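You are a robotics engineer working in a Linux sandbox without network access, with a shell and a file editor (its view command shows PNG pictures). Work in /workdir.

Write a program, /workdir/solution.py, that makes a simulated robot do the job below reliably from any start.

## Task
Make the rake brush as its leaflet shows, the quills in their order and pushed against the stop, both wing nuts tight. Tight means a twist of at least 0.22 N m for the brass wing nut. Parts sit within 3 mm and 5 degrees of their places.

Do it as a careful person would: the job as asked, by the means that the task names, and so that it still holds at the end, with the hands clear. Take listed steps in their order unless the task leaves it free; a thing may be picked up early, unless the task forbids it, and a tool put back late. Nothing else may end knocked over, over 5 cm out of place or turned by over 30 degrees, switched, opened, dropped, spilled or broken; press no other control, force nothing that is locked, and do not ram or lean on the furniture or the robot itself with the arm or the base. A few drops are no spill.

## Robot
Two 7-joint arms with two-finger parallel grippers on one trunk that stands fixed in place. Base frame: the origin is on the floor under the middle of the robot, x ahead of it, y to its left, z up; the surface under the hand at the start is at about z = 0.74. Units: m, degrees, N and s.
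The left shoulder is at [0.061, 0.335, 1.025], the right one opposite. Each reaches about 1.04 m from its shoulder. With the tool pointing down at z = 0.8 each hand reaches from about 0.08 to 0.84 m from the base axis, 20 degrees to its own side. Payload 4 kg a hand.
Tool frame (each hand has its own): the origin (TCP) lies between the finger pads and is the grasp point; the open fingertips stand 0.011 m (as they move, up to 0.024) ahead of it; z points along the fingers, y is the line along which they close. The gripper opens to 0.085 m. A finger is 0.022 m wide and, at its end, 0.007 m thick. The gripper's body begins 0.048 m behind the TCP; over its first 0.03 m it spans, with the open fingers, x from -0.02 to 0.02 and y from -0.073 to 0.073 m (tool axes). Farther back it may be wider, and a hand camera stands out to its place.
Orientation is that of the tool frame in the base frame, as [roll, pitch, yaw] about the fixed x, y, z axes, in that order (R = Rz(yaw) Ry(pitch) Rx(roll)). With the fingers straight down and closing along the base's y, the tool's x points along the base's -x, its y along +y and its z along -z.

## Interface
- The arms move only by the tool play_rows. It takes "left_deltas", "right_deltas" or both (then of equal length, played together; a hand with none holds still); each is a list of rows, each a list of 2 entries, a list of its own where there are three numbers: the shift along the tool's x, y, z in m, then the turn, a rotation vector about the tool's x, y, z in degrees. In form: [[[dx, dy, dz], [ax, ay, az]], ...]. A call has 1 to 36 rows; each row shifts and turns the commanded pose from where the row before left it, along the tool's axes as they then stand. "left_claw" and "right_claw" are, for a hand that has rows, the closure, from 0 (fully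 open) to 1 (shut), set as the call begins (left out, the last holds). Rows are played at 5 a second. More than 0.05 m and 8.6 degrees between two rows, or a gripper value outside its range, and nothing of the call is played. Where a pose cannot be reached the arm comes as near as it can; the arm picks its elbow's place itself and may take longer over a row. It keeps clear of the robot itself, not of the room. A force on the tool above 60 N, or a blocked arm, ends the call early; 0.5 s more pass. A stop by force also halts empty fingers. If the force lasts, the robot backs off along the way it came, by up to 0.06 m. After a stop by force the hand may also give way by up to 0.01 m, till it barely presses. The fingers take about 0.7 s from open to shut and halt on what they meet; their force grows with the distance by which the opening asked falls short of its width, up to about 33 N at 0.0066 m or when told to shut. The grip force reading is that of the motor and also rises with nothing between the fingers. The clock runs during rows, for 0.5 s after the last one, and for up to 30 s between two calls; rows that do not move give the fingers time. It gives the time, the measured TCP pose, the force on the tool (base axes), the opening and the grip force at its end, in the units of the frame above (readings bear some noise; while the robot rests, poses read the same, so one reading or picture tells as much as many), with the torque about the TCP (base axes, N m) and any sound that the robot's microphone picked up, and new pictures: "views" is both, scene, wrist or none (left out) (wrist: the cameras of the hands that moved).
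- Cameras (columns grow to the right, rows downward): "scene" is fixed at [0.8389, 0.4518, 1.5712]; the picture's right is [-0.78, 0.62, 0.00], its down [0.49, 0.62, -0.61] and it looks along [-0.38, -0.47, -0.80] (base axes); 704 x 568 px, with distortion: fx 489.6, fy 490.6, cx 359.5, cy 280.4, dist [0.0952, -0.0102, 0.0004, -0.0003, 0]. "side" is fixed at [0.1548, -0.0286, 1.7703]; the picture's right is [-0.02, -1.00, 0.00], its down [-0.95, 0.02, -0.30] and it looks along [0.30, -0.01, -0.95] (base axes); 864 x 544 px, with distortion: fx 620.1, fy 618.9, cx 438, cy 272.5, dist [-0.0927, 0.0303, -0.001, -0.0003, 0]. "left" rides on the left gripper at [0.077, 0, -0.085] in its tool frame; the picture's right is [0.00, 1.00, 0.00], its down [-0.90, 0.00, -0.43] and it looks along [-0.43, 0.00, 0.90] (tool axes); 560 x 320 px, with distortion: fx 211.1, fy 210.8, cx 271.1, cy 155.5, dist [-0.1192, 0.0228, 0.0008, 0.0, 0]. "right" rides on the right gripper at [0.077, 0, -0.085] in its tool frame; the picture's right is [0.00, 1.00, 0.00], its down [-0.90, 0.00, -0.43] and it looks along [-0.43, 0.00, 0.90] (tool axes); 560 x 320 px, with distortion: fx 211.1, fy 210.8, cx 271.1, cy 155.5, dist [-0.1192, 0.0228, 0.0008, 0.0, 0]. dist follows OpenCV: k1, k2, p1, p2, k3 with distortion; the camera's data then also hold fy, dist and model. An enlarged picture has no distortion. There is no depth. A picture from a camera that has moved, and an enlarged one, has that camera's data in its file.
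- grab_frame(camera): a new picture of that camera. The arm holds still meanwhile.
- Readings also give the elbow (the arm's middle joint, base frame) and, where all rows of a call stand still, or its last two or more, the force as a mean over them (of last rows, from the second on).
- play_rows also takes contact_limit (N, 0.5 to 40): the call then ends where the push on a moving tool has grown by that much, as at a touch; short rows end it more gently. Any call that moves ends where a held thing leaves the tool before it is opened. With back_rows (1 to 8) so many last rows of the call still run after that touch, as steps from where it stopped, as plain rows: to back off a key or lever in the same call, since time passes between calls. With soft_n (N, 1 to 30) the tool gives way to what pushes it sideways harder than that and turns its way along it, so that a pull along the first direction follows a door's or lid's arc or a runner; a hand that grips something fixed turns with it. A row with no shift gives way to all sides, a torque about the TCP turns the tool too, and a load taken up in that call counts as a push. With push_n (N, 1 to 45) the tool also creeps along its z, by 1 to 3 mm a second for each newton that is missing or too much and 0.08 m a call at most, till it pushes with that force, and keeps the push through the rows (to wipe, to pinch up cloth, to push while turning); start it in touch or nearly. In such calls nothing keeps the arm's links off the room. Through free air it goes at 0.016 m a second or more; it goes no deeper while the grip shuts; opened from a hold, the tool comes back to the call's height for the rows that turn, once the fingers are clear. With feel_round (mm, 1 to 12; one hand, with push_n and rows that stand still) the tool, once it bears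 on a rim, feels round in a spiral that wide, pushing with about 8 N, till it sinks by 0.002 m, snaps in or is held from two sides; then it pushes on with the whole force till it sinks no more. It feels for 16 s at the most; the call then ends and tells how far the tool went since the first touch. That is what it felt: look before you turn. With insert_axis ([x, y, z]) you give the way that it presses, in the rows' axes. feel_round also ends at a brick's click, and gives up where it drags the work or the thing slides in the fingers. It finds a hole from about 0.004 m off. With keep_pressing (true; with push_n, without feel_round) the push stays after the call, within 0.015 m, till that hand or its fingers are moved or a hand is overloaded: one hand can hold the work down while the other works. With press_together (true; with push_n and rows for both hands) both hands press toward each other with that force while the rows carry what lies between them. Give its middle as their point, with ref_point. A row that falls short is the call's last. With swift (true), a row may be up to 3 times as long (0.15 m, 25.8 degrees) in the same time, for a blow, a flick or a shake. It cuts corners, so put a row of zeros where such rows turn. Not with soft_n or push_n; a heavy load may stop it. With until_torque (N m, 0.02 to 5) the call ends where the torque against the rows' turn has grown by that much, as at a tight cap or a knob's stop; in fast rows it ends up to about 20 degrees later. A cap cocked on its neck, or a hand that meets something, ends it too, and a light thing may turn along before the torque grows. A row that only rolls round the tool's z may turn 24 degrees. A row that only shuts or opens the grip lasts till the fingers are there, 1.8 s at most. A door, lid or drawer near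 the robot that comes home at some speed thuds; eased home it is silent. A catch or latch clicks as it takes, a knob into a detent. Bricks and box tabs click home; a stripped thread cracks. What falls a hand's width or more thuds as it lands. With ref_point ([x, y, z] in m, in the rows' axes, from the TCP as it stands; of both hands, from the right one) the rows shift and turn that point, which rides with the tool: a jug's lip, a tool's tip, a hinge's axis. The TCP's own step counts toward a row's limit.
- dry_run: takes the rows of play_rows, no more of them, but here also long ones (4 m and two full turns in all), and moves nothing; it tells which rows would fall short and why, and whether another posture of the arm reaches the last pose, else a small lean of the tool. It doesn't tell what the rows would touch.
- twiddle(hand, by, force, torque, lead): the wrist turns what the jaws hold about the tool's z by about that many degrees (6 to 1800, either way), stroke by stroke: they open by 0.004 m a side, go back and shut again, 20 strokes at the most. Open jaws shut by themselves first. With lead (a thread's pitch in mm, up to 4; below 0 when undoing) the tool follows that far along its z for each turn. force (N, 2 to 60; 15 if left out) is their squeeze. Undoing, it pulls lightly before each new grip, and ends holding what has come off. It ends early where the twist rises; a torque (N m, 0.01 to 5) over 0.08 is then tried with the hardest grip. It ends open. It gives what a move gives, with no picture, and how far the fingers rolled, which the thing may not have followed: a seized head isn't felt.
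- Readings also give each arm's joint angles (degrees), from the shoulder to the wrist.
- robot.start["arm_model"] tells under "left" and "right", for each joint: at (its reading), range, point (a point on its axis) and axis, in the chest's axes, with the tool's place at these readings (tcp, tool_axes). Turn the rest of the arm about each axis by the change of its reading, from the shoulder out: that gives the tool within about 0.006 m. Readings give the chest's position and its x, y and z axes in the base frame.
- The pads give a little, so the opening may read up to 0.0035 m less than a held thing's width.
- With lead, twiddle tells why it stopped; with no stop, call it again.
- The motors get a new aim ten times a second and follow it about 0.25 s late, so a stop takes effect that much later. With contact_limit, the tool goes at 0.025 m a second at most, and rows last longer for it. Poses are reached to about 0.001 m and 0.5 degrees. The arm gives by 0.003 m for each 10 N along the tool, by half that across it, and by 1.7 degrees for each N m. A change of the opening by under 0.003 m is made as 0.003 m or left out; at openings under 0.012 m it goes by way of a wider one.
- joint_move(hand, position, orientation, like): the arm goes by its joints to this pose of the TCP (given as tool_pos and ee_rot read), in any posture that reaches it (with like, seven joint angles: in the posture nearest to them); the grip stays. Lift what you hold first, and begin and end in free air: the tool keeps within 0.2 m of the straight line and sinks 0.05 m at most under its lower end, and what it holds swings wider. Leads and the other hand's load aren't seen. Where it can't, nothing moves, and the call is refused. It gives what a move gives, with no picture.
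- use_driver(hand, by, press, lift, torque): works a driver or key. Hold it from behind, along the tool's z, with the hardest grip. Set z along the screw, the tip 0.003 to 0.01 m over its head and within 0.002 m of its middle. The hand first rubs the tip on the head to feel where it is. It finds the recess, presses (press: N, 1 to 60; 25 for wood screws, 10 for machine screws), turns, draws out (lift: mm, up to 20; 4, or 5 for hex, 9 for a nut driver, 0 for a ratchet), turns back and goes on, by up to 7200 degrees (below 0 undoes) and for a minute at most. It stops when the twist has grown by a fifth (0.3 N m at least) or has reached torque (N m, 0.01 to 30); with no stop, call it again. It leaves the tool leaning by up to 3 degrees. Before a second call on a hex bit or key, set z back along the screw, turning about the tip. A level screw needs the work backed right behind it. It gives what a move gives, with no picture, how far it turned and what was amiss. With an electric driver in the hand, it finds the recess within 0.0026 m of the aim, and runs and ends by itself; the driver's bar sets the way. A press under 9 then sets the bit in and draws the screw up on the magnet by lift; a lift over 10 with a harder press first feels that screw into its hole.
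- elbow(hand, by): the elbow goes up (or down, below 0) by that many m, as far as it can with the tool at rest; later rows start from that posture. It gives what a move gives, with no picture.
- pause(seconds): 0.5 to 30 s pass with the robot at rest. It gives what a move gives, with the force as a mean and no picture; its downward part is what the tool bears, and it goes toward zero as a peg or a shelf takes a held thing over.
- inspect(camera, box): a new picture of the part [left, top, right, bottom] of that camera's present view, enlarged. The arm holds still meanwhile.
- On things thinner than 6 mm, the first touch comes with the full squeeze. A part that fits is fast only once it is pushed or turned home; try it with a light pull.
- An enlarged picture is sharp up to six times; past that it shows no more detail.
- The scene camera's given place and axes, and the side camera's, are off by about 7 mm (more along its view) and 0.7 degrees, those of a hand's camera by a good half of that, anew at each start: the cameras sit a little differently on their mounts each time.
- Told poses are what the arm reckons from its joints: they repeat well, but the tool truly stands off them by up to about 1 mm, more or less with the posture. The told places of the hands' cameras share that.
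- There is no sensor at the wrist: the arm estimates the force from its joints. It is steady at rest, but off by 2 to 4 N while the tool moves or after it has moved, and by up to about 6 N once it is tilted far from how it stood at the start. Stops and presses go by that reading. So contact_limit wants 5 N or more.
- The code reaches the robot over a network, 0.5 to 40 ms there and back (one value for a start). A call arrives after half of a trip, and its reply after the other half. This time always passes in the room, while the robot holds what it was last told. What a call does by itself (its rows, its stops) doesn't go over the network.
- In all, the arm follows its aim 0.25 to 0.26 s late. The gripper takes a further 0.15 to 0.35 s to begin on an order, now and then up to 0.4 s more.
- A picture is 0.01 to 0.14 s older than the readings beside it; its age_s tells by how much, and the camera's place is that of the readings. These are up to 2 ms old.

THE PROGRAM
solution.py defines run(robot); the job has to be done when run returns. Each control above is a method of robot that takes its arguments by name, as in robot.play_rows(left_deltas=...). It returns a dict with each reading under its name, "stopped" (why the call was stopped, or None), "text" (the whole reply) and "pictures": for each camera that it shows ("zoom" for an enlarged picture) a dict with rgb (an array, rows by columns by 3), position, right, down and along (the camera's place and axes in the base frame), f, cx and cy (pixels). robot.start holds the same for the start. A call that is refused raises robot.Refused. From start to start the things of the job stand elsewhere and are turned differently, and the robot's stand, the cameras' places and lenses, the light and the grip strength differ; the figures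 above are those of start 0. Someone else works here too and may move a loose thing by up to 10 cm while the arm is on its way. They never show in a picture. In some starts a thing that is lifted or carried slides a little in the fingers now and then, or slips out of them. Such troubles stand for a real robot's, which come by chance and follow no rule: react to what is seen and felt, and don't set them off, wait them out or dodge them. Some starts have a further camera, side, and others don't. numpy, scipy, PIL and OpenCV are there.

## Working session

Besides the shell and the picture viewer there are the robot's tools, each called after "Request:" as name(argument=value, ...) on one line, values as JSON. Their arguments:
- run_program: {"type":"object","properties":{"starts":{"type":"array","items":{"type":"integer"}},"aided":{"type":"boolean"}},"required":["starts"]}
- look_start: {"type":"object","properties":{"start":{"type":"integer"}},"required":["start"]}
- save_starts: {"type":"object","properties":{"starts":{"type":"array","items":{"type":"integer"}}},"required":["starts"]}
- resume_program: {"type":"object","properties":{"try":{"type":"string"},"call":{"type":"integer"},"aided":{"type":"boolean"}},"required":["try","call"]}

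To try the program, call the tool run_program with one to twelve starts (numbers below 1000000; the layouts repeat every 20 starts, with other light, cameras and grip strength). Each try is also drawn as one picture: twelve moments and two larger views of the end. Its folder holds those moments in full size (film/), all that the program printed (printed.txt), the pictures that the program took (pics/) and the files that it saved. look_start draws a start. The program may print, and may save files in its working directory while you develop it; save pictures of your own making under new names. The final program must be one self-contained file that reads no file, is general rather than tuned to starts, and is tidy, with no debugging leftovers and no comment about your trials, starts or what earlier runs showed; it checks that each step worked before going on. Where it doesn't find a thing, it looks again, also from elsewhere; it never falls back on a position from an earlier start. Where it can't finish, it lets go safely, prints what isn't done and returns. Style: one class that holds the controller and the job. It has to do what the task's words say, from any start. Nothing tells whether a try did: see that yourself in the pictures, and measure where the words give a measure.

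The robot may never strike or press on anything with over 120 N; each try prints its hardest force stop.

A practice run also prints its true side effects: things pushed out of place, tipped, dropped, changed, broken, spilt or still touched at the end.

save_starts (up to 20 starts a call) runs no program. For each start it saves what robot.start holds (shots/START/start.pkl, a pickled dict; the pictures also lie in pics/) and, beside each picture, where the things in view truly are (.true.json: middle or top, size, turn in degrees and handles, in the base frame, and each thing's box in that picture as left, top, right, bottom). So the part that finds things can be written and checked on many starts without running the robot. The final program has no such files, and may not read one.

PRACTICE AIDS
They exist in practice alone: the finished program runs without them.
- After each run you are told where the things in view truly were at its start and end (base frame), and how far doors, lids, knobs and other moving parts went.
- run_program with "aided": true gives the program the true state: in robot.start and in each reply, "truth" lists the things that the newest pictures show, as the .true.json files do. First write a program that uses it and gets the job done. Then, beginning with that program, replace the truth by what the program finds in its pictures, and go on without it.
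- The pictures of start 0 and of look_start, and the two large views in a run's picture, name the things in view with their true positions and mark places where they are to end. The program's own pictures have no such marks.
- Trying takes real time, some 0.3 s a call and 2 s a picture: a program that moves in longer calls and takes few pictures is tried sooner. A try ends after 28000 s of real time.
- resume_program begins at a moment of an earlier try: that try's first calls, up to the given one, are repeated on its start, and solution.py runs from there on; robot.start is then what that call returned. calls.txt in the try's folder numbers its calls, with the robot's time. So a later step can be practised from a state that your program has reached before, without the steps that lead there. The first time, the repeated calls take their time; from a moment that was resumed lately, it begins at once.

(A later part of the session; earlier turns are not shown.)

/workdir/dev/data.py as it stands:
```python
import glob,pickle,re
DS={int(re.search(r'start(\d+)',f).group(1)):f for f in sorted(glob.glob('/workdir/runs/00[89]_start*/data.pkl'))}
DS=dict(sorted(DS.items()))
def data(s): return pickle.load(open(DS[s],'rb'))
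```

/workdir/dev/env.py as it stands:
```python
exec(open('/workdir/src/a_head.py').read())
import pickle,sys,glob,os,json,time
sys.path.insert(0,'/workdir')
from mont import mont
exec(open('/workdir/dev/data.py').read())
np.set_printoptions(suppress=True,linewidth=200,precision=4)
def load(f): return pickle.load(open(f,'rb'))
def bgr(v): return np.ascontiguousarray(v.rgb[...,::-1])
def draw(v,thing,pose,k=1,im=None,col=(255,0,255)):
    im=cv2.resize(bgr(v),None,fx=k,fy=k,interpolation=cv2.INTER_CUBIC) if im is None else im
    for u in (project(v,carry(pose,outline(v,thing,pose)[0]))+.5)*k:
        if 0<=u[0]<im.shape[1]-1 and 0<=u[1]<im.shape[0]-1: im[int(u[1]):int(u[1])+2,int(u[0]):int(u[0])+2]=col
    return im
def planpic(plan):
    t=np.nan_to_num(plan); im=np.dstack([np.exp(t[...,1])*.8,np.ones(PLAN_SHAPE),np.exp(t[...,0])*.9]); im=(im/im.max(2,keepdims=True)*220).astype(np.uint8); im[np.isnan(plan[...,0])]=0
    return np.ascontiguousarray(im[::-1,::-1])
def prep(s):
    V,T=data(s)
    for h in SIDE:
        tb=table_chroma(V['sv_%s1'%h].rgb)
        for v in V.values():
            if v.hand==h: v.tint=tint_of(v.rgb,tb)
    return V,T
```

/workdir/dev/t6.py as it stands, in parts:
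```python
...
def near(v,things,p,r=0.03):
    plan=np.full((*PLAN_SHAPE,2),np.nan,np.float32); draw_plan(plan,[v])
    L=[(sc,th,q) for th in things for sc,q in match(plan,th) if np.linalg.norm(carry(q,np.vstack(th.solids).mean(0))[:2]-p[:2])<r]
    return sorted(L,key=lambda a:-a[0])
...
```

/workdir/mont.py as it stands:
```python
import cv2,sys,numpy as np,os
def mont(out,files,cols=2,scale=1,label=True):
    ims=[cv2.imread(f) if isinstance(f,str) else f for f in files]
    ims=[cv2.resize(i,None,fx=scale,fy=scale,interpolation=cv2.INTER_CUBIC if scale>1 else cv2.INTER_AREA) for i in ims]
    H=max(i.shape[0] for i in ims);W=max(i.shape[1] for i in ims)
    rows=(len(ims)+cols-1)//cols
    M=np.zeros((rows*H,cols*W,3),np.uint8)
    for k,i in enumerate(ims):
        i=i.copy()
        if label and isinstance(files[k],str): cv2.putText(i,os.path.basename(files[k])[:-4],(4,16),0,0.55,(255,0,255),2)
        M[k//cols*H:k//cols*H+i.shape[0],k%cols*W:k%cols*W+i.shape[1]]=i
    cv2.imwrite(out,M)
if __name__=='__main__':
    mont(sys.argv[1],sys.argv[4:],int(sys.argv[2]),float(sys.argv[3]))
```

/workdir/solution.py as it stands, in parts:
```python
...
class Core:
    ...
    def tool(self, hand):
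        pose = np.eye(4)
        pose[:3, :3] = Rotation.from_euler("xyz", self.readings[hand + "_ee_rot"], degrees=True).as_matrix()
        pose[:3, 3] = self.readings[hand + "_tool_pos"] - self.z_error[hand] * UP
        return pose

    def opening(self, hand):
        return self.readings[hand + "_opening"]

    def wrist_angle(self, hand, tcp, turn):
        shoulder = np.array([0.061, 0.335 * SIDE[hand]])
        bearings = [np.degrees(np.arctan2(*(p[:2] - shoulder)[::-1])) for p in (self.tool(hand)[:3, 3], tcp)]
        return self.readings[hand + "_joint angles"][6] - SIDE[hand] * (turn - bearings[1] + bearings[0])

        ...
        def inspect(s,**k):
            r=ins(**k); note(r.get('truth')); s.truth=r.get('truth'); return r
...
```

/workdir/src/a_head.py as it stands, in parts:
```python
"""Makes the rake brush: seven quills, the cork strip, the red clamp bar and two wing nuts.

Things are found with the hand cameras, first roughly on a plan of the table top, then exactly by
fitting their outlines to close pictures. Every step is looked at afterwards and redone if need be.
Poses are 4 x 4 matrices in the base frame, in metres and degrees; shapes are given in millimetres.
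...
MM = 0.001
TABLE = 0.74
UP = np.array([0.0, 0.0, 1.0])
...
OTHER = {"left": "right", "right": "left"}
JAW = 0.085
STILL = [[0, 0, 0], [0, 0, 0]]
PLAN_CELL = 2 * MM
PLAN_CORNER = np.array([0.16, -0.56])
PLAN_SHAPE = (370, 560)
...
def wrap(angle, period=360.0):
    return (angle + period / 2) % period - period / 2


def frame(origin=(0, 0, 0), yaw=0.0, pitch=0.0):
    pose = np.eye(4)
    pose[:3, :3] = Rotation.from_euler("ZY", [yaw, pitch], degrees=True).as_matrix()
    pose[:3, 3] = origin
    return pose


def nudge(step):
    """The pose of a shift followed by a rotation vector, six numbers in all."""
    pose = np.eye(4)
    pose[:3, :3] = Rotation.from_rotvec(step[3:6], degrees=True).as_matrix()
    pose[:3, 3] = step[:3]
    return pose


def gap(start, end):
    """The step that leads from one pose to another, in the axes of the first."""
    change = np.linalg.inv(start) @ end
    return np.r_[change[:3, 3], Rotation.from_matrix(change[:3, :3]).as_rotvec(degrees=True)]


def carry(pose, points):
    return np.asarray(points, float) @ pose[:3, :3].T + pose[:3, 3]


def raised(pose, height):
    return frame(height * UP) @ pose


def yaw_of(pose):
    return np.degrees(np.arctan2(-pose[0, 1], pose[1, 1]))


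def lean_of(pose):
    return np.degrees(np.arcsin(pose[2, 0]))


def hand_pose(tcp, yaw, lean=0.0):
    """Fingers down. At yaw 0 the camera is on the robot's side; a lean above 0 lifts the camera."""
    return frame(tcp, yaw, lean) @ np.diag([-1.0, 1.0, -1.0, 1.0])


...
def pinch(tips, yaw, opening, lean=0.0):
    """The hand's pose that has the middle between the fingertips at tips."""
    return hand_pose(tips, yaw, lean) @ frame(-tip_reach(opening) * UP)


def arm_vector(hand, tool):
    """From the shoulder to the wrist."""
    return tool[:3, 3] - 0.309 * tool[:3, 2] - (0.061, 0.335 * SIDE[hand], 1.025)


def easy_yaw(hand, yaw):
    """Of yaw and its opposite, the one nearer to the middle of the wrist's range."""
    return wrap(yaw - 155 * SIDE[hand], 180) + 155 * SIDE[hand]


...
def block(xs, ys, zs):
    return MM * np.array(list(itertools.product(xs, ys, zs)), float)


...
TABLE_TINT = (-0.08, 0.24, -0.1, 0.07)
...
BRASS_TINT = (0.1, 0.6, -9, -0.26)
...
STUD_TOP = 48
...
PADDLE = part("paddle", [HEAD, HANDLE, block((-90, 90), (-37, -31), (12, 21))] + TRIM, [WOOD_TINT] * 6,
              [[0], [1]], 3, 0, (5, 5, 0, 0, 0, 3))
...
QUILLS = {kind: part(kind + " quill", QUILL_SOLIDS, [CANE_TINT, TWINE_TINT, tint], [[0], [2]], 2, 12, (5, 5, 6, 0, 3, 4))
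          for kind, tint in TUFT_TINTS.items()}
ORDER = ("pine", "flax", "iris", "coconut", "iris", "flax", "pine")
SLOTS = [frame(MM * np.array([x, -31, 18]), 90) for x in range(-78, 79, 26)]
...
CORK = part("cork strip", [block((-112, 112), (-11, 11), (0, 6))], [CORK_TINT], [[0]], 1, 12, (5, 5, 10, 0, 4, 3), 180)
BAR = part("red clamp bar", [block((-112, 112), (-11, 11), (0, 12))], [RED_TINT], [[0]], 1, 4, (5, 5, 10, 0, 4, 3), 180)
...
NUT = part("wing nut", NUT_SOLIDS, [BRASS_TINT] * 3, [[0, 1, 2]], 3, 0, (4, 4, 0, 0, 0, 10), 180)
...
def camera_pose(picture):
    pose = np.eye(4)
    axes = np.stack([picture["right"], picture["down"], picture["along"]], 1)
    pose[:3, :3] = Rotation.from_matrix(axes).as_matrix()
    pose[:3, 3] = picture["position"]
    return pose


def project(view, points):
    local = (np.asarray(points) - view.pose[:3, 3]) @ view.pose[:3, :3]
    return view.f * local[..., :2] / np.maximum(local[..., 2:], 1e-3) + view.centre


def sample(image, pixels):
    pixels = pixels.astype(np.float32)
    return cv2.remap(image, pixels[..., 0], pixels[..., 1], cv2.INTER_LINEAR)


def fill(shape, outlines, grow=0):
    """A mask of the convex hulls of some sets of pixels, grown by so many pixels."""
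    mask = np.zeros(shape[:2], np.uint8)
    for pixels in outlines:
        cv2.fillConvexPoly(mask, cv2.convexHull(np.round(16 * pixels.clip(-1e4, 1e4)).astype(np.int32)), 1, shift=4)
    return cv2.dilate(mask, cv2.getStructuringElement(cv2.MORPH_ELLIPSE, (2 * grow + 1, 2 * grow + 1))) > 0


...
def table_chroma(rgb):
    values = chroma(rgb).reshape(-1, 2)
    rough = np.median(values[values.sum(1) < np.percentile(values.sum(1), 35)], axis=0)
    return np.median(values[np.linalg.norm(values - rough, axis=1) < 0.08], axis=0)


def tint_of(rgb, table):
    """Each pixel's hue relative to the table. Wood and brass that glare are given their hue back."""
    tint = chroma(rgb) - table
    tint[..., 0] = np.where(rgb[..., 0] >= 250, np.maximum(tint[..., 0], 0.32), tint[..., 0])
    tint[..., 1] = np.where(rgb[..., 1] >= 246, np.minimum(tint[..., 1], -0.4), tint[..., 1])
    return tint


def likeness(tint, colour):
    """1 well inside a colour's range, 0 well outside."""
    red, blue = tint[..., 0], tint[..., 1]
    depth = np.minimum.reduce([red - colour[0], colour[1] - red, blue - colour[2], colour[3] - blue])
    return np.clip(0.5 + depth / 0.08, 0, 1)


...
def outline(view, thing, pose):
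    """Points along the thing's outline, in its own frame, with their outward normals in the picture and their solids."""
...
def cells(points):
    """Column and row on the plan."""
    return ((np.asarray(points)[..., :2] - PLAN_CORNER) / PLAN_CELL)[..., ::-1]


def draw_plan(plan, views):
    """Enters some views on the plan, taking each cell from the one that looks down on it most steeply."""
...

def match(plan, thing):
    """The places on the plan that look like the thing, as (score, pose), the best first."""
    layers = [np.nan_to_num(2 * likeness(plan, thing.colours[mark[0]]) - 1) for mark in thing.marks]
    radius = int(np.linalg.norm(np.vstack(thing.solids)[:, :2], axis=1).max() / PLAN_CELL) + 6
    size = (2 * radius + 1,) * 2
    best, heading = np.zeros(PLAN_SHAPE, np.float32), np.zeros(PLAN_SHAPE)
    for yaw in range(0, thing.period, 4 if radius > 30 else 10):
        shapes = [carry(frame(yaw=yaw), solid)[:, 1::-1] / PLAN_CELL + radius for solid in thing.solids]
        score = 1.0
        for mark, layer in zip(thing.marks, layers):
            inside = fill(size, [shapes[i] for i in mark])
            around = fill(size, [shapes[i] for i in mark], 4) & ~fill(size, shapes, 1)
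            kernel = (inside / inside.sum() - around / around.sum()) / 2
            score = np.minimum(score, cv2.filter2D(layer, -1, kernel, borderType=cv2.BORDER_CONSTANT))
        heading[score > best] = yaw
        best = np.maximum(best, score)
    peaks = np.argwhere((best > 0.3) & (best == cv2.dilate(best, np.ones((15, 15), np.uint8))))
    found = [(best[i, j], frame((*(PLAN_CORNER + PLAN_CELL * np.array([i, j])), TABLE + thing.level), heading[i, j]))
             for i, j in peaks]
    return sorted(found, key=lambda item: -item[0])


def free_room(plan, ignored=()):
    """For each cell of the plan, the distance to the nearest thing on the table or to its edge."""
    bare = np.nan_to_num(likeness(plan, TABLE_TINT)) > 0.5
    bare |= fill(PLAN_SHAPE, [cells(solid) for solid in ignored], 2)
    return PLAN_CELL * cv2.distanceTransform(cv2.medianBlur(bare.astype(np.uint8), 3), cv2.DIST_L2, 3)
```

View /workdir/v/a.png

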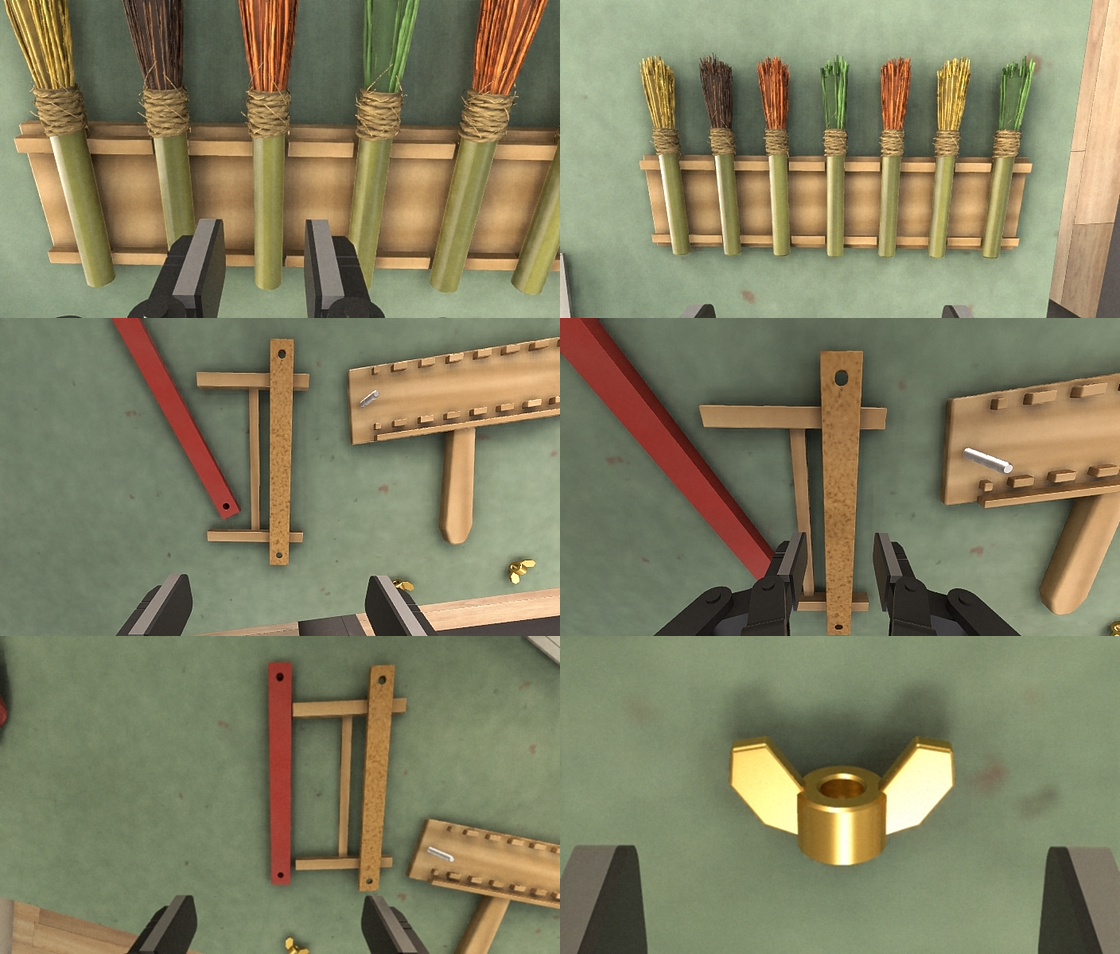

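```bash
cd /workdir && python - <<'EOF'
import re
s=open('src/a_head.py').read()
old=s[s.index('def match(plan, thing):'):s.index('def free_room')]
new='''def match(plan, thing, near=None):
    """The places on the plan, or on the part of it near a pose, that look like the thing: (score, pose), best first."""
    radius = int(np.linalg.norm(np.vstack(thing.solids)[:, :2], axis=1).max() / PLAN_CELL) + 6
    size = (2 * radius + 1,) * 2
    low, high = np.zeros(2, int), PLAN_SHAPE
    if near is not None:
        middle = cells(near[:3, 3])[::-1].astype(int)
        low, high = (middle - radius - 10).clip(0), middle + radius + 10
    window = plan[low[0]:high[0], low[1]:high[1]]
    layers = [np.nan_to_num(2 * likeness(window, thing.colours[mark[0]]) - 1) for mark in thing.marks]
    best, heading = np.zeros(window.shape[:2], np.float32), np.zeros(window.shape[:2])
    for yaw in range(0, thing.period, 4 if radius > 30 else 10):
        shapes = [carry(frame(yaw=yaw), solid)[:, 1::-1] / PLAN_CELL + radius for solid in thing.solids]
        score = 1.0
        for mark, layer in zip(thing.marks, layers):
            inside = fill(size, [shapes[i] for i in mark])
            around = fill(size, [shapes[i] for i in mark], 4) & ~fill(size, shapes, 1)
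            kernel = (inside / inside.sum() - around / around.sum()) / 2
            score = np.minimum(score, cv2.filter2D(layer, -1, kernel, borderType=cv2.BORDER_CONSTANT))
        heading[score > best] = yaw
        best = np.maximum(best, score)
    peaks = np.argwhere((best > 0.3) & (best == cv2.dilate(best, np.ones((15, 15), np.uint8))))
    found = [(best[i, j], frame((*(PLAN_CORNER + PLAN_CELL * (low + (i, j))), TABLE + thing.level), heading[i, j]))
             for i, j in peaks]
    if near is not None:
        found = [(score, pose) for score, pose in found if distance(pose, near) < 20 * MM]
    return sorted(found, key=lambda item: -item[0])


'''
s=s.replace(old,new)
s=s.replace('''def yaw_of(pose):''','''def distance(one, other):
    """How far apart two poses are, seen from above."""
    return np.linalg.norm(one[:2, 3] - other[:2, 3])


def yaw_of(pose):''')
open('src/a_head.py','w').write(s)
EOF
cat >> src/a_head.py <<'EOF'


def room_at(room, points):
    return sample(room, cells(points))


def grid(xs, ys, step=8):
    """Points all over a rectangle given in millimetres."""
    counts = [int(abs(high - low) / step) + 2 for low, high in (xs, ys)]
    return block(np.linspace(*xs, counts[0]), np.linspace(*ys, counts[1]), (0,))


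PADDLE_GROUND = np.vstack([grid((-112, 112), (-37, 33)), grid((-15, 15), (-162, -37))])
WORK_GROUND = np.vstack([grid((-88, 88), (33, 102)), grid((-28, 28), (-140, -110))])


def work_place(room, paddle):
    """Where the paddle should lie: with room for the tufts, in easy reach of both arms, and little moved."""
    shifts = grid((-200, 200), (-200, 200), 10)
    shifts -= shifts[np.linalg.norm(shifts, axis=1).argmin()]
    origins = paddle[:3, 3] + shifts
    stretch = np.max([np.linalg.norm(origins[:, :2] - (0.061, 0.335 * SIDE[hand]), axis=1) - reach
                      for hand, reach in (("left", 0.66), ("right", 0.63))], axis=0)
    options = []
    for turn in range(-180, 180, 5):
        turned = frame(yaw=yaw_of(paddle) + turn)
        own, work = (room_at(room, origins[:, None] + carry(turned, ground)).min(1)
                     for ground in (PADDLE_GROUND, WORK_GROUND))
        moved = np.linalg.norm(shifts, axis=1) / 0.1 + abs(turn) / 90
        costs = (moved + (moved > 0) + (stretch.clip(0) / 0.015) ** 2 + ((0.43 - origins[:, 0]).clip(0) / 0.02) ** 2
                 + (max(0, abs(wrap(yaw_of(turned) + 90)) - 15) / 25) ** 2
                 + ((0.018 - own).clip(0) / 0.007) ** 2 + ((0.026 - work).clip(0) / 0.008) ** 2
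                 + 1000 * (np.minimum(own, work) < 3 * MM))
        options.append((costs.min(), frame(origins[costs.argmin()]) @ turned))
    return min(options, key=lambda option: option[0])[1]
EOF
cat > src/b_job.py <<'EOF'


class RakeBrushMaker:
    """Drives both arms through the leaflet's steps. A step that has not worked raises RuntimeError and is redone."""

    def __init__(self, robot):
        self.robot = robot
        self.readings = robot.start
        self.aim = {hand: self.tool(hand) for hand in SIDE}
        self.lens = {hand: robot.start["pictures"][hand] for hand in SIDE}
        self.mount = {hand: np.linalg.inv(self.tool(hand)) @ camera_pose(self.lens[hand]) for hand in SIDE}
        self.mount_error = {hand: np.eye(4) for hand in SIDE}
        self.table_hue = {}
        self.plan = np.full((*PLAN_SHAPE, 2), np.nan, np.float32)
        self.at_home = set()
        self.loads = {}
        self.paddle = None
        self.seated = {}

    # Moving

    def tool(self, hand):
        pose = np.eye(4)
        pose[:3, :3] = Rotation.from_euler("xyz", self.readings[hand + "_ee_rot"], degrees=True).as_matrix()
        pose[:3, 3] = self.readings[hand + "_tool_pos"]
        return pose

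    def opening(self, hand):
        return self.readings[hand + "_opening"]

    def turn_to(self, hand, goal):
        """The turn about the vertical that leads to goal and keeps the last joint off its limits."""
        bearings = [np.degrees(np.arctan2(*arm_vector(hand, pose)[1::-1])) for pose in (self.aim[hand], goal)]

        def cost(turn):
            wrist = self.readings[hand + "_joint angles"][6] - SIDE[hand] * (turn - bearings[1] + bearings[0])
            return abs(turn) + 20 * max(0, abs(wrist) - 150)

        short = wrap(yaw_of(goal) - yaw_of(self.aim[hand]))
        return min((short, short - 360, short + 360), key=cost)

    def rows(self, hand, goals, step):
        rows, last, yaw = [], self.aim[hand], yaw_of(self.aim[hand])
        for goal in goals:
            start = np.r_[last[:3, 3], yaw, lean_of(last)]
            turn = wrap(yaw_of(goal) - yaw)
            yaw = yaw + turn if abs(turn) < 20 else yaw_of(self.aim[hand]) + self.turn_to(hand, goal)
            way = np.r_[goal[:3, 3], yaw, lean_of(goal)] - start
            count = int(np.ceil(max(np.linalg.norm(way[:3]) / step, np.linalg.norm(way[3:]) / 8, 1e-6)))
            for i in range(1, count + 1):
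                at = start + way * i / count
                pose = hand_pose(at[:3], *at[3:])
                row = gap(last, pose)
                rows.append([row[:3].tolist(), row[3:].tolist()])
                last = pose
        return rows

    def play(self, hand, rows, opening=None, **options):
        """Plays any number of rows and follows the commanded pose. Returns why the robot stopped, if it did."""
        self.at_home.discard(hand)
        if opening is not None:
            options[hand + "_claw"] = float(np.clip(1 - opening / JAW, 0, 1))
        for first in range(0, len(rows), 36):
            self.readings = self.robot.play_rows(**{hand + "_deltas": rows[first:first + 36]}, **options)
            for shift, turn in rows[first:first + 36]:
                self.aim[hand] = self.aim[hand] @ nudge(np.r_[shift, turn])
            miss = gap(self.aim[hand], self.tool(hand))
            astray = np.linalg.norm(miss[:3]) > 1.5 * MM or np.linalg.norm(miss[3:]) > 0.5
            self.aim[hand] = self.aim[hand] @ nudge(miss * (1.0 if self.readings["stopped"] or astray else 0.3))
            if self.readings["stopped"]:
                break
        return self.readings["stopped"]

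    def move(self, hand, *goals, step=0.04, slack=4 * MM, **options):
        stopped = self.play(hand, self.rows(hand, goals, step) + [STILL], **options)
        if stopped:
            raise RuntimeError(stopped)
        if np.linalg.norm(gap(goals[-1], self.tool(hand))[:3]) > slack:
            raise RuntimeError(f"the {hand} hand fell short of its aim")

    def hop(self, hand, goal, **options):
        """Goes to goal by way of a height that clears everything on the table."""
        self.go_home(OTHER[hand])
        start = self.aim[hand]
        height = max(start[2, 3], goal[2, 3], TRAVEL_HEIGHT)
        self.move(hand, raised(start, height - start[2, 3]), raised(goal, height - goal[2, 3]), goal, **options)

    def set_opening(self, hand, opening):
        self.play(hand, [STILL], opening=opening)

    def go_home(self, hand):
        """Parks an arm at its side, always in the same posture. An arm that holds something stays."""
        if hand in self.at_home or hand in self.loads:
            return
        if self.aim[hand][2, 3] < 0.9:
            self.move(hand, raised(self.aim[hand], 0.9 - self.aim[hand][2, 3]), slack=0.05)
        self.readings = self.robot.joint_move(hand=hand, position=[0.42, 0.48 * SIDE[hand], 1.0],
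                                              orientation=[180, 0, -60 * SIDE[hand]], like=[-30, 15, -20, 100, 10, 65, 80])
        self.aim[hand] = self.tool(hand)
        if self.readings["stopped"]:
            raise RuntimeError(self.readings["stopped"])
        self.at_home.add(hand)

    # Looking

    def look(self, hand, point, width):
        """An enlarged picture around a point, taking in about the given width there."""
        lens = self.lens[hand]
        size = np.array(lens["rgb"].shape[1::-1])
        local = carry(np.linalg.inv(self.tool(hand) @ self.mount[hand] @ self.mount_error[hand]), point)
        optics = np.array([[lens["f"], 0, lens["cx"]], [0, lens["f"], lens["cy"]], [0, 0, 1]])
        middle = cv2.projectPoints(local[None], np.zeros(3), np.zeros(3), optics, np.array(lens["dist"]))[0].ravel()
        half = size / 2 * np.clip(lens["f"] * width / local[2] / size[0], 1 / 6, 1)
        middle = np.clip(middle, half, size - half)
        box = [int(round(edge)) for edge in (*(middle - half), *(middle + half))]
        picture = self.robot.inspect(camera=hand, box=box)["pictures"]["zoom"]
        if hand not in self.table_hue:
            self.table_hue[hand] = table_chroma(picture["rgb"])
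        told = camera_pose(picture)
        return SimpleNamespace(hand=hand, rgb=picture["rgb"], tint=tint_of(picture["rgb"], self.table_hue[hand]), told=told,
                               pose=told @ self.mount_error[hand], f=picture["f"], tool=self.tool(hand),
                               centre=np.array([picture["cx"], picture["cy"]]), opening=self.opening(hand))

    def look_down(self, hand, point, height, yaw, width, aside=0.0, opening=JAW):
        """A picture of a point from above, or from as near to there as the arm reaches."""
        pose = hand_pose(point, yaw, 10)
        pose[:3, 3] += height * UP + aside * pose[:3, 1] - pose[:3, :3] @ self.mount[hand][:3, 3]
        arm = arm_vector(hand, pose)
        span = np.linalg.norm(arm[:2])
        pose[:2, 3] -= arm[:2] / span * max(0, span - np.sqrt(0.7 ** 2 - arm[2] ** 2))
        self.hop(hand, pose, opening=opening, slack=0.05)
        return self.look(hand, point, width)

    def survey(self):
        views = [self.look_down(hand, (x, 0.17 * SIDE[hand], TABLE), 0.4, 180, 0.66)
                 for hand in SIDE for x in (0.42, 0.66)]
        draw_plan(self.plan, views)
        return views

    def calibrate(self, hand):
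        """Finds how the hand's camera sits on its mount by looking at the paddle from several sides."""
        middle = carry(self.paddle, (0, -0.02, 0.01))
        views = [self.look_down(hand, middle, height, yaw * SIDE[hand], 0.36, aside)
                 for height, yaw, aside in ((0.28, 90, 0), (0.2, 180, 0.09), (0.2, 180, -0.09), (0.2, 270, 0))]
        error, paddle, share = fit_mount(views, self.paddle)
        if share < 0.6:
            raise RuntimeError("the views of the paddle do not agree")
        self.mount_error[hand], self.paddle = error, paddle

    def load_solids(self, skip=None):
        """The solids of what has been put on the paddle."""
        return [carry(self.paddle @ place, solid) for key, (thing, place) in self.seated.items() if key != skip
                for solid in thing.solids]

    def fit_paddle(self, view, hidden=()):
        paddle, share = fit([view], PADDLE, self.paddle, hidden=self.load_solids() + list(hidden))
        if share < 0.55:
            raise RuntimeError("the paddle is not where it was")
        self.paddle = paddle

    def find_paddle(self):
        found = match(self.plan, PADDLE)
        if not found or found[0][0] < 0.45:
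            raise RuntimeError("the paddle is not to be seen")
        self.paddle = found[0][1]

    def look_at_paddle(self, hand):
        view = self.look_down(hand, carry(self.paddle, (0, 0.01, 0.012)), 0.2, yaw_of(self.paddle) - 90, 0.3)
        draw_plan(self.plan, [view])
        self.fit_paddle(view)
        return view

    def find(self, hand, shapes, near, hand_yaw):
        """Looks closely at the likely places on the plan, the nearest first, till one shows the thing in one of
        its shapes. Returns that shape, its pose and the view."""
        found = [(score, shape, pose) for shape in shapes for score, pose in match(self.plan, shape)
                 if not any(distance(pose, self.paddle @ place) < 12 * MM and thing is shape
                            for thing, place in self.seated.values())]
        found.sort(key=lambda item: distance(item[2], near) + 10 * max(0, 0.55 - item[0]))
        for _, shape, guess in found[:3]:
            corners = np.vstack(shape.solids)
            length = np.ptp(corners, axis=0).max()
            view = self.look_down(hand, carry(guess, (corners.min(0) + corners.max(0)) / 2), max(0.19, 1.2 * length),
                                  hand_yaw(guess), 0.07 + 1.9 * length, aside=0.06 * SIDE[hand])
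            draw_plan(self.plan, [view])
            fits = [(shape, *fit([view], shape, pose)) for shape in shapes for _, pose in match(self.plan, shape, guess)[:2]]
            if fits and max(share for *_, share in fits) > 0.55:
                shape, pose, _ = max(fits, key=lambda item: item[2])
                return shape, pose, view
        raise RuntimeError(f"the {shapes[0].name} is not to be seen")

    # Handling

    def approach(self, hand, thing, pose, view, grasp_of, opening, width):
        """Goes to just above a thing and returns its pose, measured from there and in the earlier view."""
        grasp = grasp_of(pose)
        self.hop(hand, raised(grasp, 35 * MM), opening=opening)
        close = self.look(hand, carry(grasp, (0.03 if thing.name != "wing nut" else 0, 0, 0.024)), width)
        pose, share = fit([view, close], thing, pose, spread=np.maximum(thing.spread, (0, 0, 5, 0, 0, 0)).tolist())
        if share < 0.5:
            raise RuntimeError(f"the {thing.name} is not where it was")
        return pose

    def take(self, hand, thing, pose, grasp, width):
        """Goes down to grasp and shuts on a thing of the given width."""
        self.move(hand, raised(grasp, 25 * MM), grasp, step=0.01, contact_limit=12)
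        self.set_opening(hand, 0)
        self.loads[hand] = SimpleNamespace(thing=thing, grip=np.linalg.inv(self.tool(hand)) @ pose, taken_at=self.tool(hand))
        if not -4.5 * MM < self.opening(hand) - width < 2 * MM:
            raise RuntimeError(f"the {thing.name} is not well between the fingers")

    def release(self, hand, opening):
        self.set_opening(hand, opening)
        self.loads.pop(hand, None)
        self.move(hand, raised(self.aim[hand], 30 * MM), step=0.02)

    def line_up(self, hand, place, spread, point, width):
        """From one picture of the load and the paddle, the hand's pose that has the load at a place on the paddle."""
        load = self.loads[hand]
        view = self.look(hand, point, width)
        pose, share = fit([view], load.thing, view.tool @ load.grip, spread)
        if share < 0.5:
            raise RuntimeError(f"the {load.thing.name} has shifted in the hand")
        load.grip = np.linalg.inv(view.tool) @ pose
        self.fit_paddle(view, [carry(pose, solid) for solid in load.thing.solids])
        return self.paddle @ place @ np.linalg.inv(load.grip)

    def let_go(self, hand):
        """Sets down what the hand still holds where it was taken, and frees the hand."""
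        load = self.loads.get(hand)
        if load is None:
            return
        if self.opening(hand) > 2 * MM and np.abs(gap(load.taken_at, self.tool(hand))[:3]).max() > 3 * MM:
            try:
                self.hop(hand, raised(load.taken_at, 20 * MM), step=0.03)
                self.play(hand, self.rows(hand, [load.taken_at], 0.004), contact_limit=7)
            except RuntimeError as trouble:
                print(f"While putting the {load.thing.name} back: {trouble}")
        self.release(hand, self.opening(hand) + 6 * MM)

    # The steps

    def get_bearings(self):
        views = self.survey()
        self.find_paddle()
        for hand in ("right", "left"):
            self.calibrate(hand)
        for view in views:
            view.pose = view.told @ self.mount_error[view.hand]
        draw_plan(self.plan, views)

    def make_room(self):
        """Shifts the paddle if the tufts would lie on something or an arm could not reach it."""
        room = free_room(self.plan, [carry(self.paddle, solid) for solid in PADDLE.solids])
        goal = work_place(room, self.paddle)
        way = gap(self.paddle, goal)
        if np.linalg.norm(way[:3]) < 15 * MM and abs(way[5]) < 7:
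            return
        hand = "left" if self.paddle[1, 3] + goal[1, 3] > 0 else "right"
        self.look_at_paddle(hand)
        yaw = easy_yaw(hand, yaw_of(self.paddle) + 90 + way[5] / 2) - way[5] / 2
        grasp = pinch(carry(self.paddle, (0, -0.054, 0.003)), yaw, 24 * MM)
        self.hop(hand, raised(grasp, 45 * MM), opening=42 * MM)
        self.take(hand, PADDLE, self.paddle, grasp, 24 * MM)
        swept = [carry(self.paddle @ nudge(way * share), PADDLE_GROUND) for share in np.linspace(0.1, 1, 19)]
        height = (4 if room_at(room, np.array(swept)).min() > 4 * MM else 32) * MM
        end = goal @ np.linalg.inv(self.loads[hand].grip)
        self.move(hand, raised(grasp, height), step=0.02)
        self.move(hand, raised(end, height), step=0.02)
        self.play(hand, self.rows(hand, [end], 0.005), contact_limit=10)
        self.release(hand, 42 * MM)
        self.paddle = goal
        self.look_at_paddle(hand)
        draw_plan(self.plan, [self.look_down(hand, carry(goal, (0, -0.03, 0)), 0.36, 180, 0.66)])

    def quill_error(self, view, slot):
        """How far the quill in a slot is off its place (along, across, up), or None if it is not there."""
        place = self.paddle @ SLOTS[slot]
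        pose, share = fit([view], QUILLS[ORDER[slot]], place, (4, 2, 0, 0, 0, 2))
        return gap(place, pose) if share > 0.5 else None

    def lay_quill(self, slot):
        hand, quill = "right", QUILLS[ORDER[slot]]

        def grasp_of(pose):
            return pinch(carry(pose, (37 * MM, 0, -3.5 * MM)), yaw_of(pose) + 180, 12 * MM)

        _, pose, view = self.find(hand, [quill], self.paddle @ SLOTS[slot], lambda pose: yaw_of(pose) + 180)
        pose = self.approach(hand, quill, pose, view, grasp_of, 22 * MM, 0.24)
        pose = frame(pose[:3, 3] + 37 * MM * pose[2, 0] * UP, yaw_of(pose))
        self.take(hand, quill, pose, grasp_of(pose), 12 * MM)
        goal = self.paddle @ SLOTS[slot] @ np.linalg.inv(self.loads[hand].grip)
        self.hop(hand, raised(goal, 22 * MM), step=0.03)
        goal = self.line_up(hand, SLOTS[slot], (4, 2, 0, 0, 0, 2), carry(goal, (0.02, 0, 0.012)), 0.26)
        short = raised(goal, 0.8 * MM) @ frame((3 * MM, 0, 0))
        self.move(hand, raised(short, 14 * MM), short, short @ frame((-4.5 * MM, 0, 0)), step=0.005, contact_limit=20)
        self.release(hand, 16 * MM)
        self.seated[slot] = (quill, SLOTS[slot])
        error = self.quill_error(self.look_at_paddle(hand), slot)
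        print("quill", slot, None if error is None else np.round(error * (1e3, 1e3, 1e3, 1, 1, 1), 1))

    def lay_strip(self, strip, level):
        hand, place = "left", frame((0, 0, level * MM))

        def grasp_of(pose):
            yaw = easy_yaw(hand, yaw_of(pose))
            return pinch(carry(frame(pose[:3, 3], yaw), (-18 * MM, 0, (1 if strip is CORK else 3) * MM)), yaw, 22 * MM)

        _, pose, view = self.find(hand, [strip], self.paddle, lambda pose: easy_yaw(hand, yaw_of(pose)))
        pose = self.approach(hand, strip, pose, view, grasp_of, 34 * MM, 0.5)
        self.take(hand, strip, pose, grasp_of(pose), 22 * MM)
        grip = self.loads[hand].grip
        place = min((place, place @ frame(yaw=180)),
                    key=lambda place: abs(wrap(yaw_of(self.paddle @ place @ np.linalg.inv(grip)) - 155 * SIDE[hand])))
        goal = self.paddle @ place @ np.linalg.inv(grip)
        self.hop(hand, raised(goal, (STUD_TOP + 10 - level) * MM), step=0.03)
        for height in (STUD_TOP + 3 - level, 2):
            goal = self.line_up(hand, place, (4, 2, 2, 0, 2, 2), carry(goal, (0.03, 0, 0.024)), 0.5)
            self.move(hand, raised(goal, height * MM), step=0.005, contact_limit=10)
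        self.release(hand, 30 * MM)
        self.seated[strip.name] = (strip, place)
        view = self.look_at_paddle(hand)
        pose, share = fit([view], strip, self.paddle @ place, (4, 4, 4, 0, 3, 2))
        print(strip.name, share, np.round(gap(self.paddle @ place, pose) * (1e3, 1e3, 1e3, 1, 1, 1), 1))

    def attempt(self, step, *arguments):
        for _ in range(1):
            try:
                return step(*arguments)
            except (RuntimeError, self.robot.Refused) as trouble:
                print(f"Setback: {trouble}")
                raise

    def run(self):
        self.attempt(self.get_bearings)
        self.attempt(self.make_room)
        for slot in range(7):
            self.attempt(self.lay_quill, slot)
        self.attempt(self.lay_strip, CORK, 24)
        self.attempt(self.lay_strip, BAR, 30)
        for hand in SIDE:
            self.go_home(hand)


def run(robot):
    RakeBrushMaker(robot).run()
EOF
sed -i 's/^STILL = .*/STILL = [[0, 0, 0], [0, 0, 0]]\nTRAVEL_HEIGHT = TABLE + 0.09/' src/a_head.py
cat > dev/debug.py <<'EOF'


# ---- development only
import pickle, time as _time, traceback
np.set_printoptions(suppress=True, linewidth=200, precision=4)
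_D = SimpleNamespace(n=0, calls=0, log=[], me=None, fits=[])
def _log(*a):
    with open('log.txt', 'a') as f: print('[%d]' % _D.calls, *a, file=f)
def _f(a, k=1): return ' '.join('%.*f' % (k, x) for x in a)
def _mm(g): return _f(np.array(g) * (1e3, 1e3, 1e3, 1, 1, 1))
def _overlay(v, thing, pose, name):
    im = np.ascontiguousarray(v.rgb[..., ::-1]).copy()
    for u in project(v, carry(pose, outline(v, thing, pose)[0])) + .5:
        if 0 <= u[0] < im.shape[1] - 1 and 0 <= u[1] < im.shape[0] - 1: im[int(u[1]), int(u[0])] = (255, 0, 255)
    cv2.imwrite(name, im, [cv2.IMWRITE_JPEG_QUALITY, 92])
_fit = fit
def fit(views, thing, guess, *a, **k):
    pose, share = _fit(views, thing, guess, *a, **k)
    _D.n += 1
    _log('fit%03d' % _D.n, thing.name, 'views', [v.n for v in views], 'share %.2f' % share, 'd', _mm(gap(guess, pose)), 'at', _f((pose[:3, 3] - TABLE * UP) * 1e3), 'yaw %.1f lean %.1f' % (yaw_of(pose), lean_of(pose)))
    _overlay(views[-1], thing, pose, 'fit%03d.jpg' % _D.n)
    _D.fits.append(([v.n for v in views], thing.name, guess, a, k, pose, share))
    return pose, share
_fit_mount = fit_mount
def fit_mount(views, paddle):
    e, p, s = _fit_mount(views, paddle)
    _log('mount', views[0].hand, _mm(gap(np.eye(4), e)), 'share %.2f' % s, 'paddle', _f(p[:2, 3] * 1e3), '%.1f' % yaw_of(p))
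    return e, p, s
class _Robot:
    def __init__(s, r): s.r = r; s.start = r.start; s.Refused = r.Refused; s.truth = None
    def __getattr__(s, k):
        def call(**kw):
            _D.calls += 1
            try: r = getattr(s.r, k)(**kw)
            except s.r.Refused as e:
                _log('REFUSED', k, e); raise
            s.truth = r.get('truth') or s.truth
            if r.get('stopped'): _log('STOP', k, r['stopped'])
            if k != 'inspect':
                with open('text.txt', 'a') as f: print('[%d]' % _D.calls, k, {a: (b if 'deltas' not in a else len(b)) for a, b in kw.items()}, '\n', r.get('text'), file=f)
            return r
        return call
def _wrap(name):
    g = getattr(RakeBrushMaker, name)
    def w(self, *a, **k):
        if name in _STEPS:
            _log('==', name, *[getattr(x, 'name', x) for x in a if not isinstance(x, np.ndarray)])
            pickle.dump({q: v for q, v in self.__dict__.items() if q not in ('robot', 'readings')}, open('state%d.pkl' % _D.calls, 'wb'))
        r = g(self, *a, **k)
        if name == 'look':
            r.n = _D.calls; r.truth = self.robot.truth
            d = dict(r.__dict__); d.pop('tint'); d['hue'] = self.table_hue[a[0]]
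            pickle.dump(d, open('view%d.pkl' % _D.calls, 'wb'))
        if name == 'move':
            m = gap(a[-1], self.tool(a[0]))
            if k.get('contact_limit') or np.abs(m[:3]).max() > 0.002: _log('move', a[0], 'miss', _mm(m), 'F', _f(self.readings[a[0] + '_force']), 'j', _f(self.readings[a[0] + '_joint angles'], 0))
        if name == 'set_opening': _log('opening', a[0], '%.1f -> %.1f' % (a[1] * 1e3, self.opening(a[0]) * 1e3))
        return r
    setattr(RakeBrushMaker, name, w)
_STEPS = [n for n in ('get_bearings', 'make_room', 'lay_quill', 'lay_strip', 'stand_nut', 'start_nut', 'fit_nut', 'tighten', 'recover', 'check_quills', 'check_brush') if hasattr(RakeBrushMaker, n)]
for _n in _STEPS + ['look', 'move', 'set_opening']: _wrap(_n)
def _restore(robot, path):
    me = RakeBrushMaker.__new__(RakeBrushMaker)
    me.__dict__.update(pickle.load(open(path, 'rb'))); me.robot = _Robot(robot); me.readings = robot.start
    named = {t.name: t for t in [CORK, BAR, NUT, *QUILLS.values()]}
    me.seated = {k: (named[t.name], p) for k, (t, p) in me.seated.items()}
    return me
def run(robot):
    try:
        _main(robot)
    except Exception:
        print(traceback.format_exc()[-900:])
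    finally:
        pickle.dump(_D.fits, open('fits.pkl', 'wb'))
def _main(robot):
    RakeBrushMaker(_Robot(robot)).run()
EOF
cat > build.sh <<'EOF'
#!/bin/bash
# build.sh [extra files...] -> solution.py
cd /workdir; cat src/a_head.py src/b_job.py "$@" > solution.py; python -c "import ast;ast.parse(open('solution.py').read())" && wc -l solution.py
EOF
chmod +x build.sh; ./build.sh dev/debug.py
cat > dev/t9.py <<'EOF'
exec(open('/workdir/dev/env.py').read())
o=[]
for s in DS:
    V,T=prep(s); plan=np.full((*PLAN_SHAPE,2),np.nan,np.float32)
    t=T['rake brush paddle'][0]; P0=frame([*t['centre'][:2],TABLE],t['yaw'])@frame((0,0.0645,0))
    for h in SIDE:
        e,p,sh=fit_mount([V[f'cal_{h}{i}'] for i in range(3)],P0)
        for v in V.values():
            if v.hand==h: v.pose=v.told@e
    draw_plan(plan,[V['sv_%s%d'%(h,i)] for h in SIDE for i in(0,1)])
    room=free_room(plan,[carry(p,x) for x in PADDLE.solids]); t0=time.time(); g=work_place(room,p)
    print(s,p[:2,3],round(yaw_of(p)),'->',g[:2,3],round(yaw_of(g)),'%.1fs'%(time.time()-t0),[round(1e3*room_at(room,carry(g,G)[None]).min()) for G in(PADDLE_GROUND,WORK_GROUND)])
    im=planpic(plan)[::-1,::-1].copy()
    for G,c in((PADDLE_GROUND,(255,0,0)),(WORK_GROUND,(255,0,255))):
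        for u in cells(carry(g,G)).astype(int): im[u[1],u[0]]=c
    o.append(im[::-1,::-1][40:330,100:460].copy())
mont('/workdir/v/a.png',o,5)
EOF
python dev/t9.py
```

```text
835 solution.py
1 [ 0.4803 -0.0122] -92 -> [ 0.4413 -0.0512] -82 2.9s [16, 18]
2 [0.5591 0.023 ] -81 -> [0.5201 0.023 ] -86 2.5s [19, 26]
3 [ 0.5024 -0.1237] -91 -> [ 0.5024 -0.1237] -91 2.4s [40, 53]
4 [ 0.5457 -0.0482] -101 -> [ 0.5457 -0.0482] -101 2.6s [34, 18]
5 [ 0.4915 -0.093 ] 158 -> [ 0.4915 -0.054 ] -102 2.6s [18, 28]
6 [0.5973 0.0578] -7 -> [ 0.5973 -0.0007] -72 2.7s [24, 25]
7 [ 0.4999 -0.0032] -5 -> [ 0.4999 -0.0715] -65 2.6s [37, 27]
8 [0.5817 0.0267] -94 -> [0.5427 0.0169] -89 2.8s [22, 26]
9 [0.7041 0.0112] -94 -> [0.587  0.0112] -104 2.8s [23, 28]
10 [ 0.6421 -0.0896] -83 -> [ 0.5738 -0.0993] -63 2.8s [18, 28]
11 [ 0.5154 -0.1028] 93 -> [ 0.5154 -0.1028] -112 2.8s [25, 25]
12 [ 0.557  -0.0663] -93 -> [ 0.557  -0.0663] -93 2.7s [28, 42]
15 [ 0.5619 -0.0816] -78 -> [ 0.5229 -0.1011] -78 2.6s [48, 26]
17 [ 0.5706 -0.0446] -4 -> [ 0.5413 -0.1227] -74 2.7s [32, 25]
19 [0.5528 0.0049] -97 -> [0.5528 0.0049] -97 2.7s [41, 44]
```

View /workdir/v/a.png

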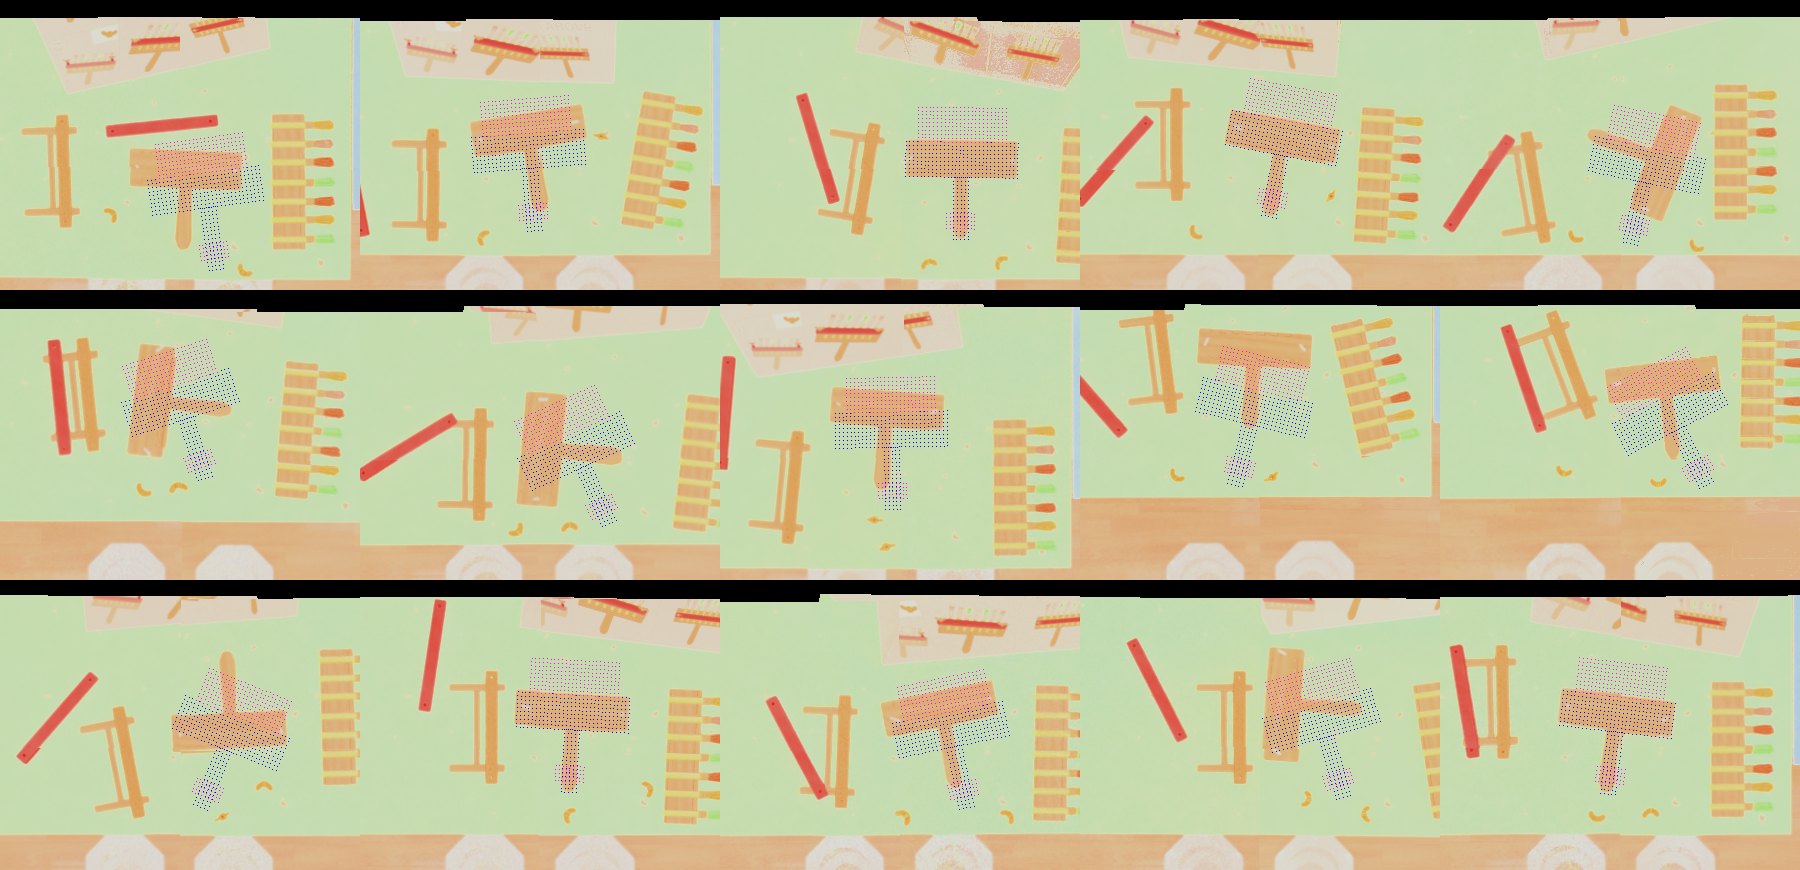

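```bash
cd /workdir && python - <<'EOF'
s=open('src/a_head.py').read()
old=s[s.index('def free_room'):s.index('def room_at')]
new='''def free_room(plan, ignored=()):
    """For each cell of the plan, the distance to the nearest thing on the table or to its edge. Stains do not count."""
    taken = (np.nan_to_num(likeness(plan, TABLE_TINT)) < 0.5) & ~fill(PLAN_SHAPE, [cells(solid) for solid in ignored], 2)
    _, patches = cv2.connectedComponents(cv2.medianBlur(taken.astype(np.uint8), 3))
    brass = np.bincount(patches.ravel(), (likeness(plan, BRASS_TINT) > 0.5).ravel())
    solid = (np.bincount(patches.ravel()) > 80) | (brass > 8)
    return PLAN_CELL * cv2.distanceTransform(((patches == 0) | ~solid[patches]).astype(np.uint8), cv2.DIST_L2, 3)


'''
open('src/a_head.py','w').write(s.replace(old,new))
EOF
python dev/t9.py; ./build.sh dev/debug.py
```

```text
1 [ 0.4803 -0.0122] -92 -> [ 0.4413 -0.0512] -82 2.8s [16, 18]
2 [0.5591 0.023 ] -81 -> [0.5201 0.023 ] -86 2.4s [19, 26]
3 [ 0.5024 -0.1237] -91 -> [ 0.5024 -0.1237] -91 2.5s [40, 53]
4 [ 0.5457 -0.0482] -101 -> [ 0.5457 -0.0482] -101 2.6s [34, 18]
5 [ 0.4915 -0.093 ] 158 -> [ 0.4915 -0.054 ] -102 2.6s [18, 28]
6 [0.5973 0.0578] -7 -> [ 0.5973 -0.0007] -72 2.6s [24, 25]
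7 [ 0.4999 -0.0032] -5 -> [ 0.5292 -0.0422] -70 2.5s [23, 30]
8 [0.5817 0.0267] -94 -> [0.5427 0.0169] -89 2.5s [22, 26]
9 [0.7041 0.0112] -94 -> [0.587  0.0112] -104 2.6s [23, 28]
10 [ 0.6421 -0.0896] -83 -> [ 0.5738 -0.0993] -63 2.6s [18, 28]
11 [ 0.5154 -0.1028] 93 -> [ 0.5154 -0.1028] -112 2.7s [25, 25]
12 [ 0.557  -0.0663] -93 -> [ 0.557  -0.0663] -93 2.6s [28, 42]
15 [ 0.5619 -0.0816] -78 -> [ 0.5229 -0.1011] -78 2.6s [48, 26]
17 [ 0.5706 -0.0446] -4 -> [ 0.5413 -0.1227] -74 2.6s [32, 25]
19 [0.5528 0.0049] -97 -> [0.5528 0.0049] -97 2.5s [41, 44]
837 solution.py
```

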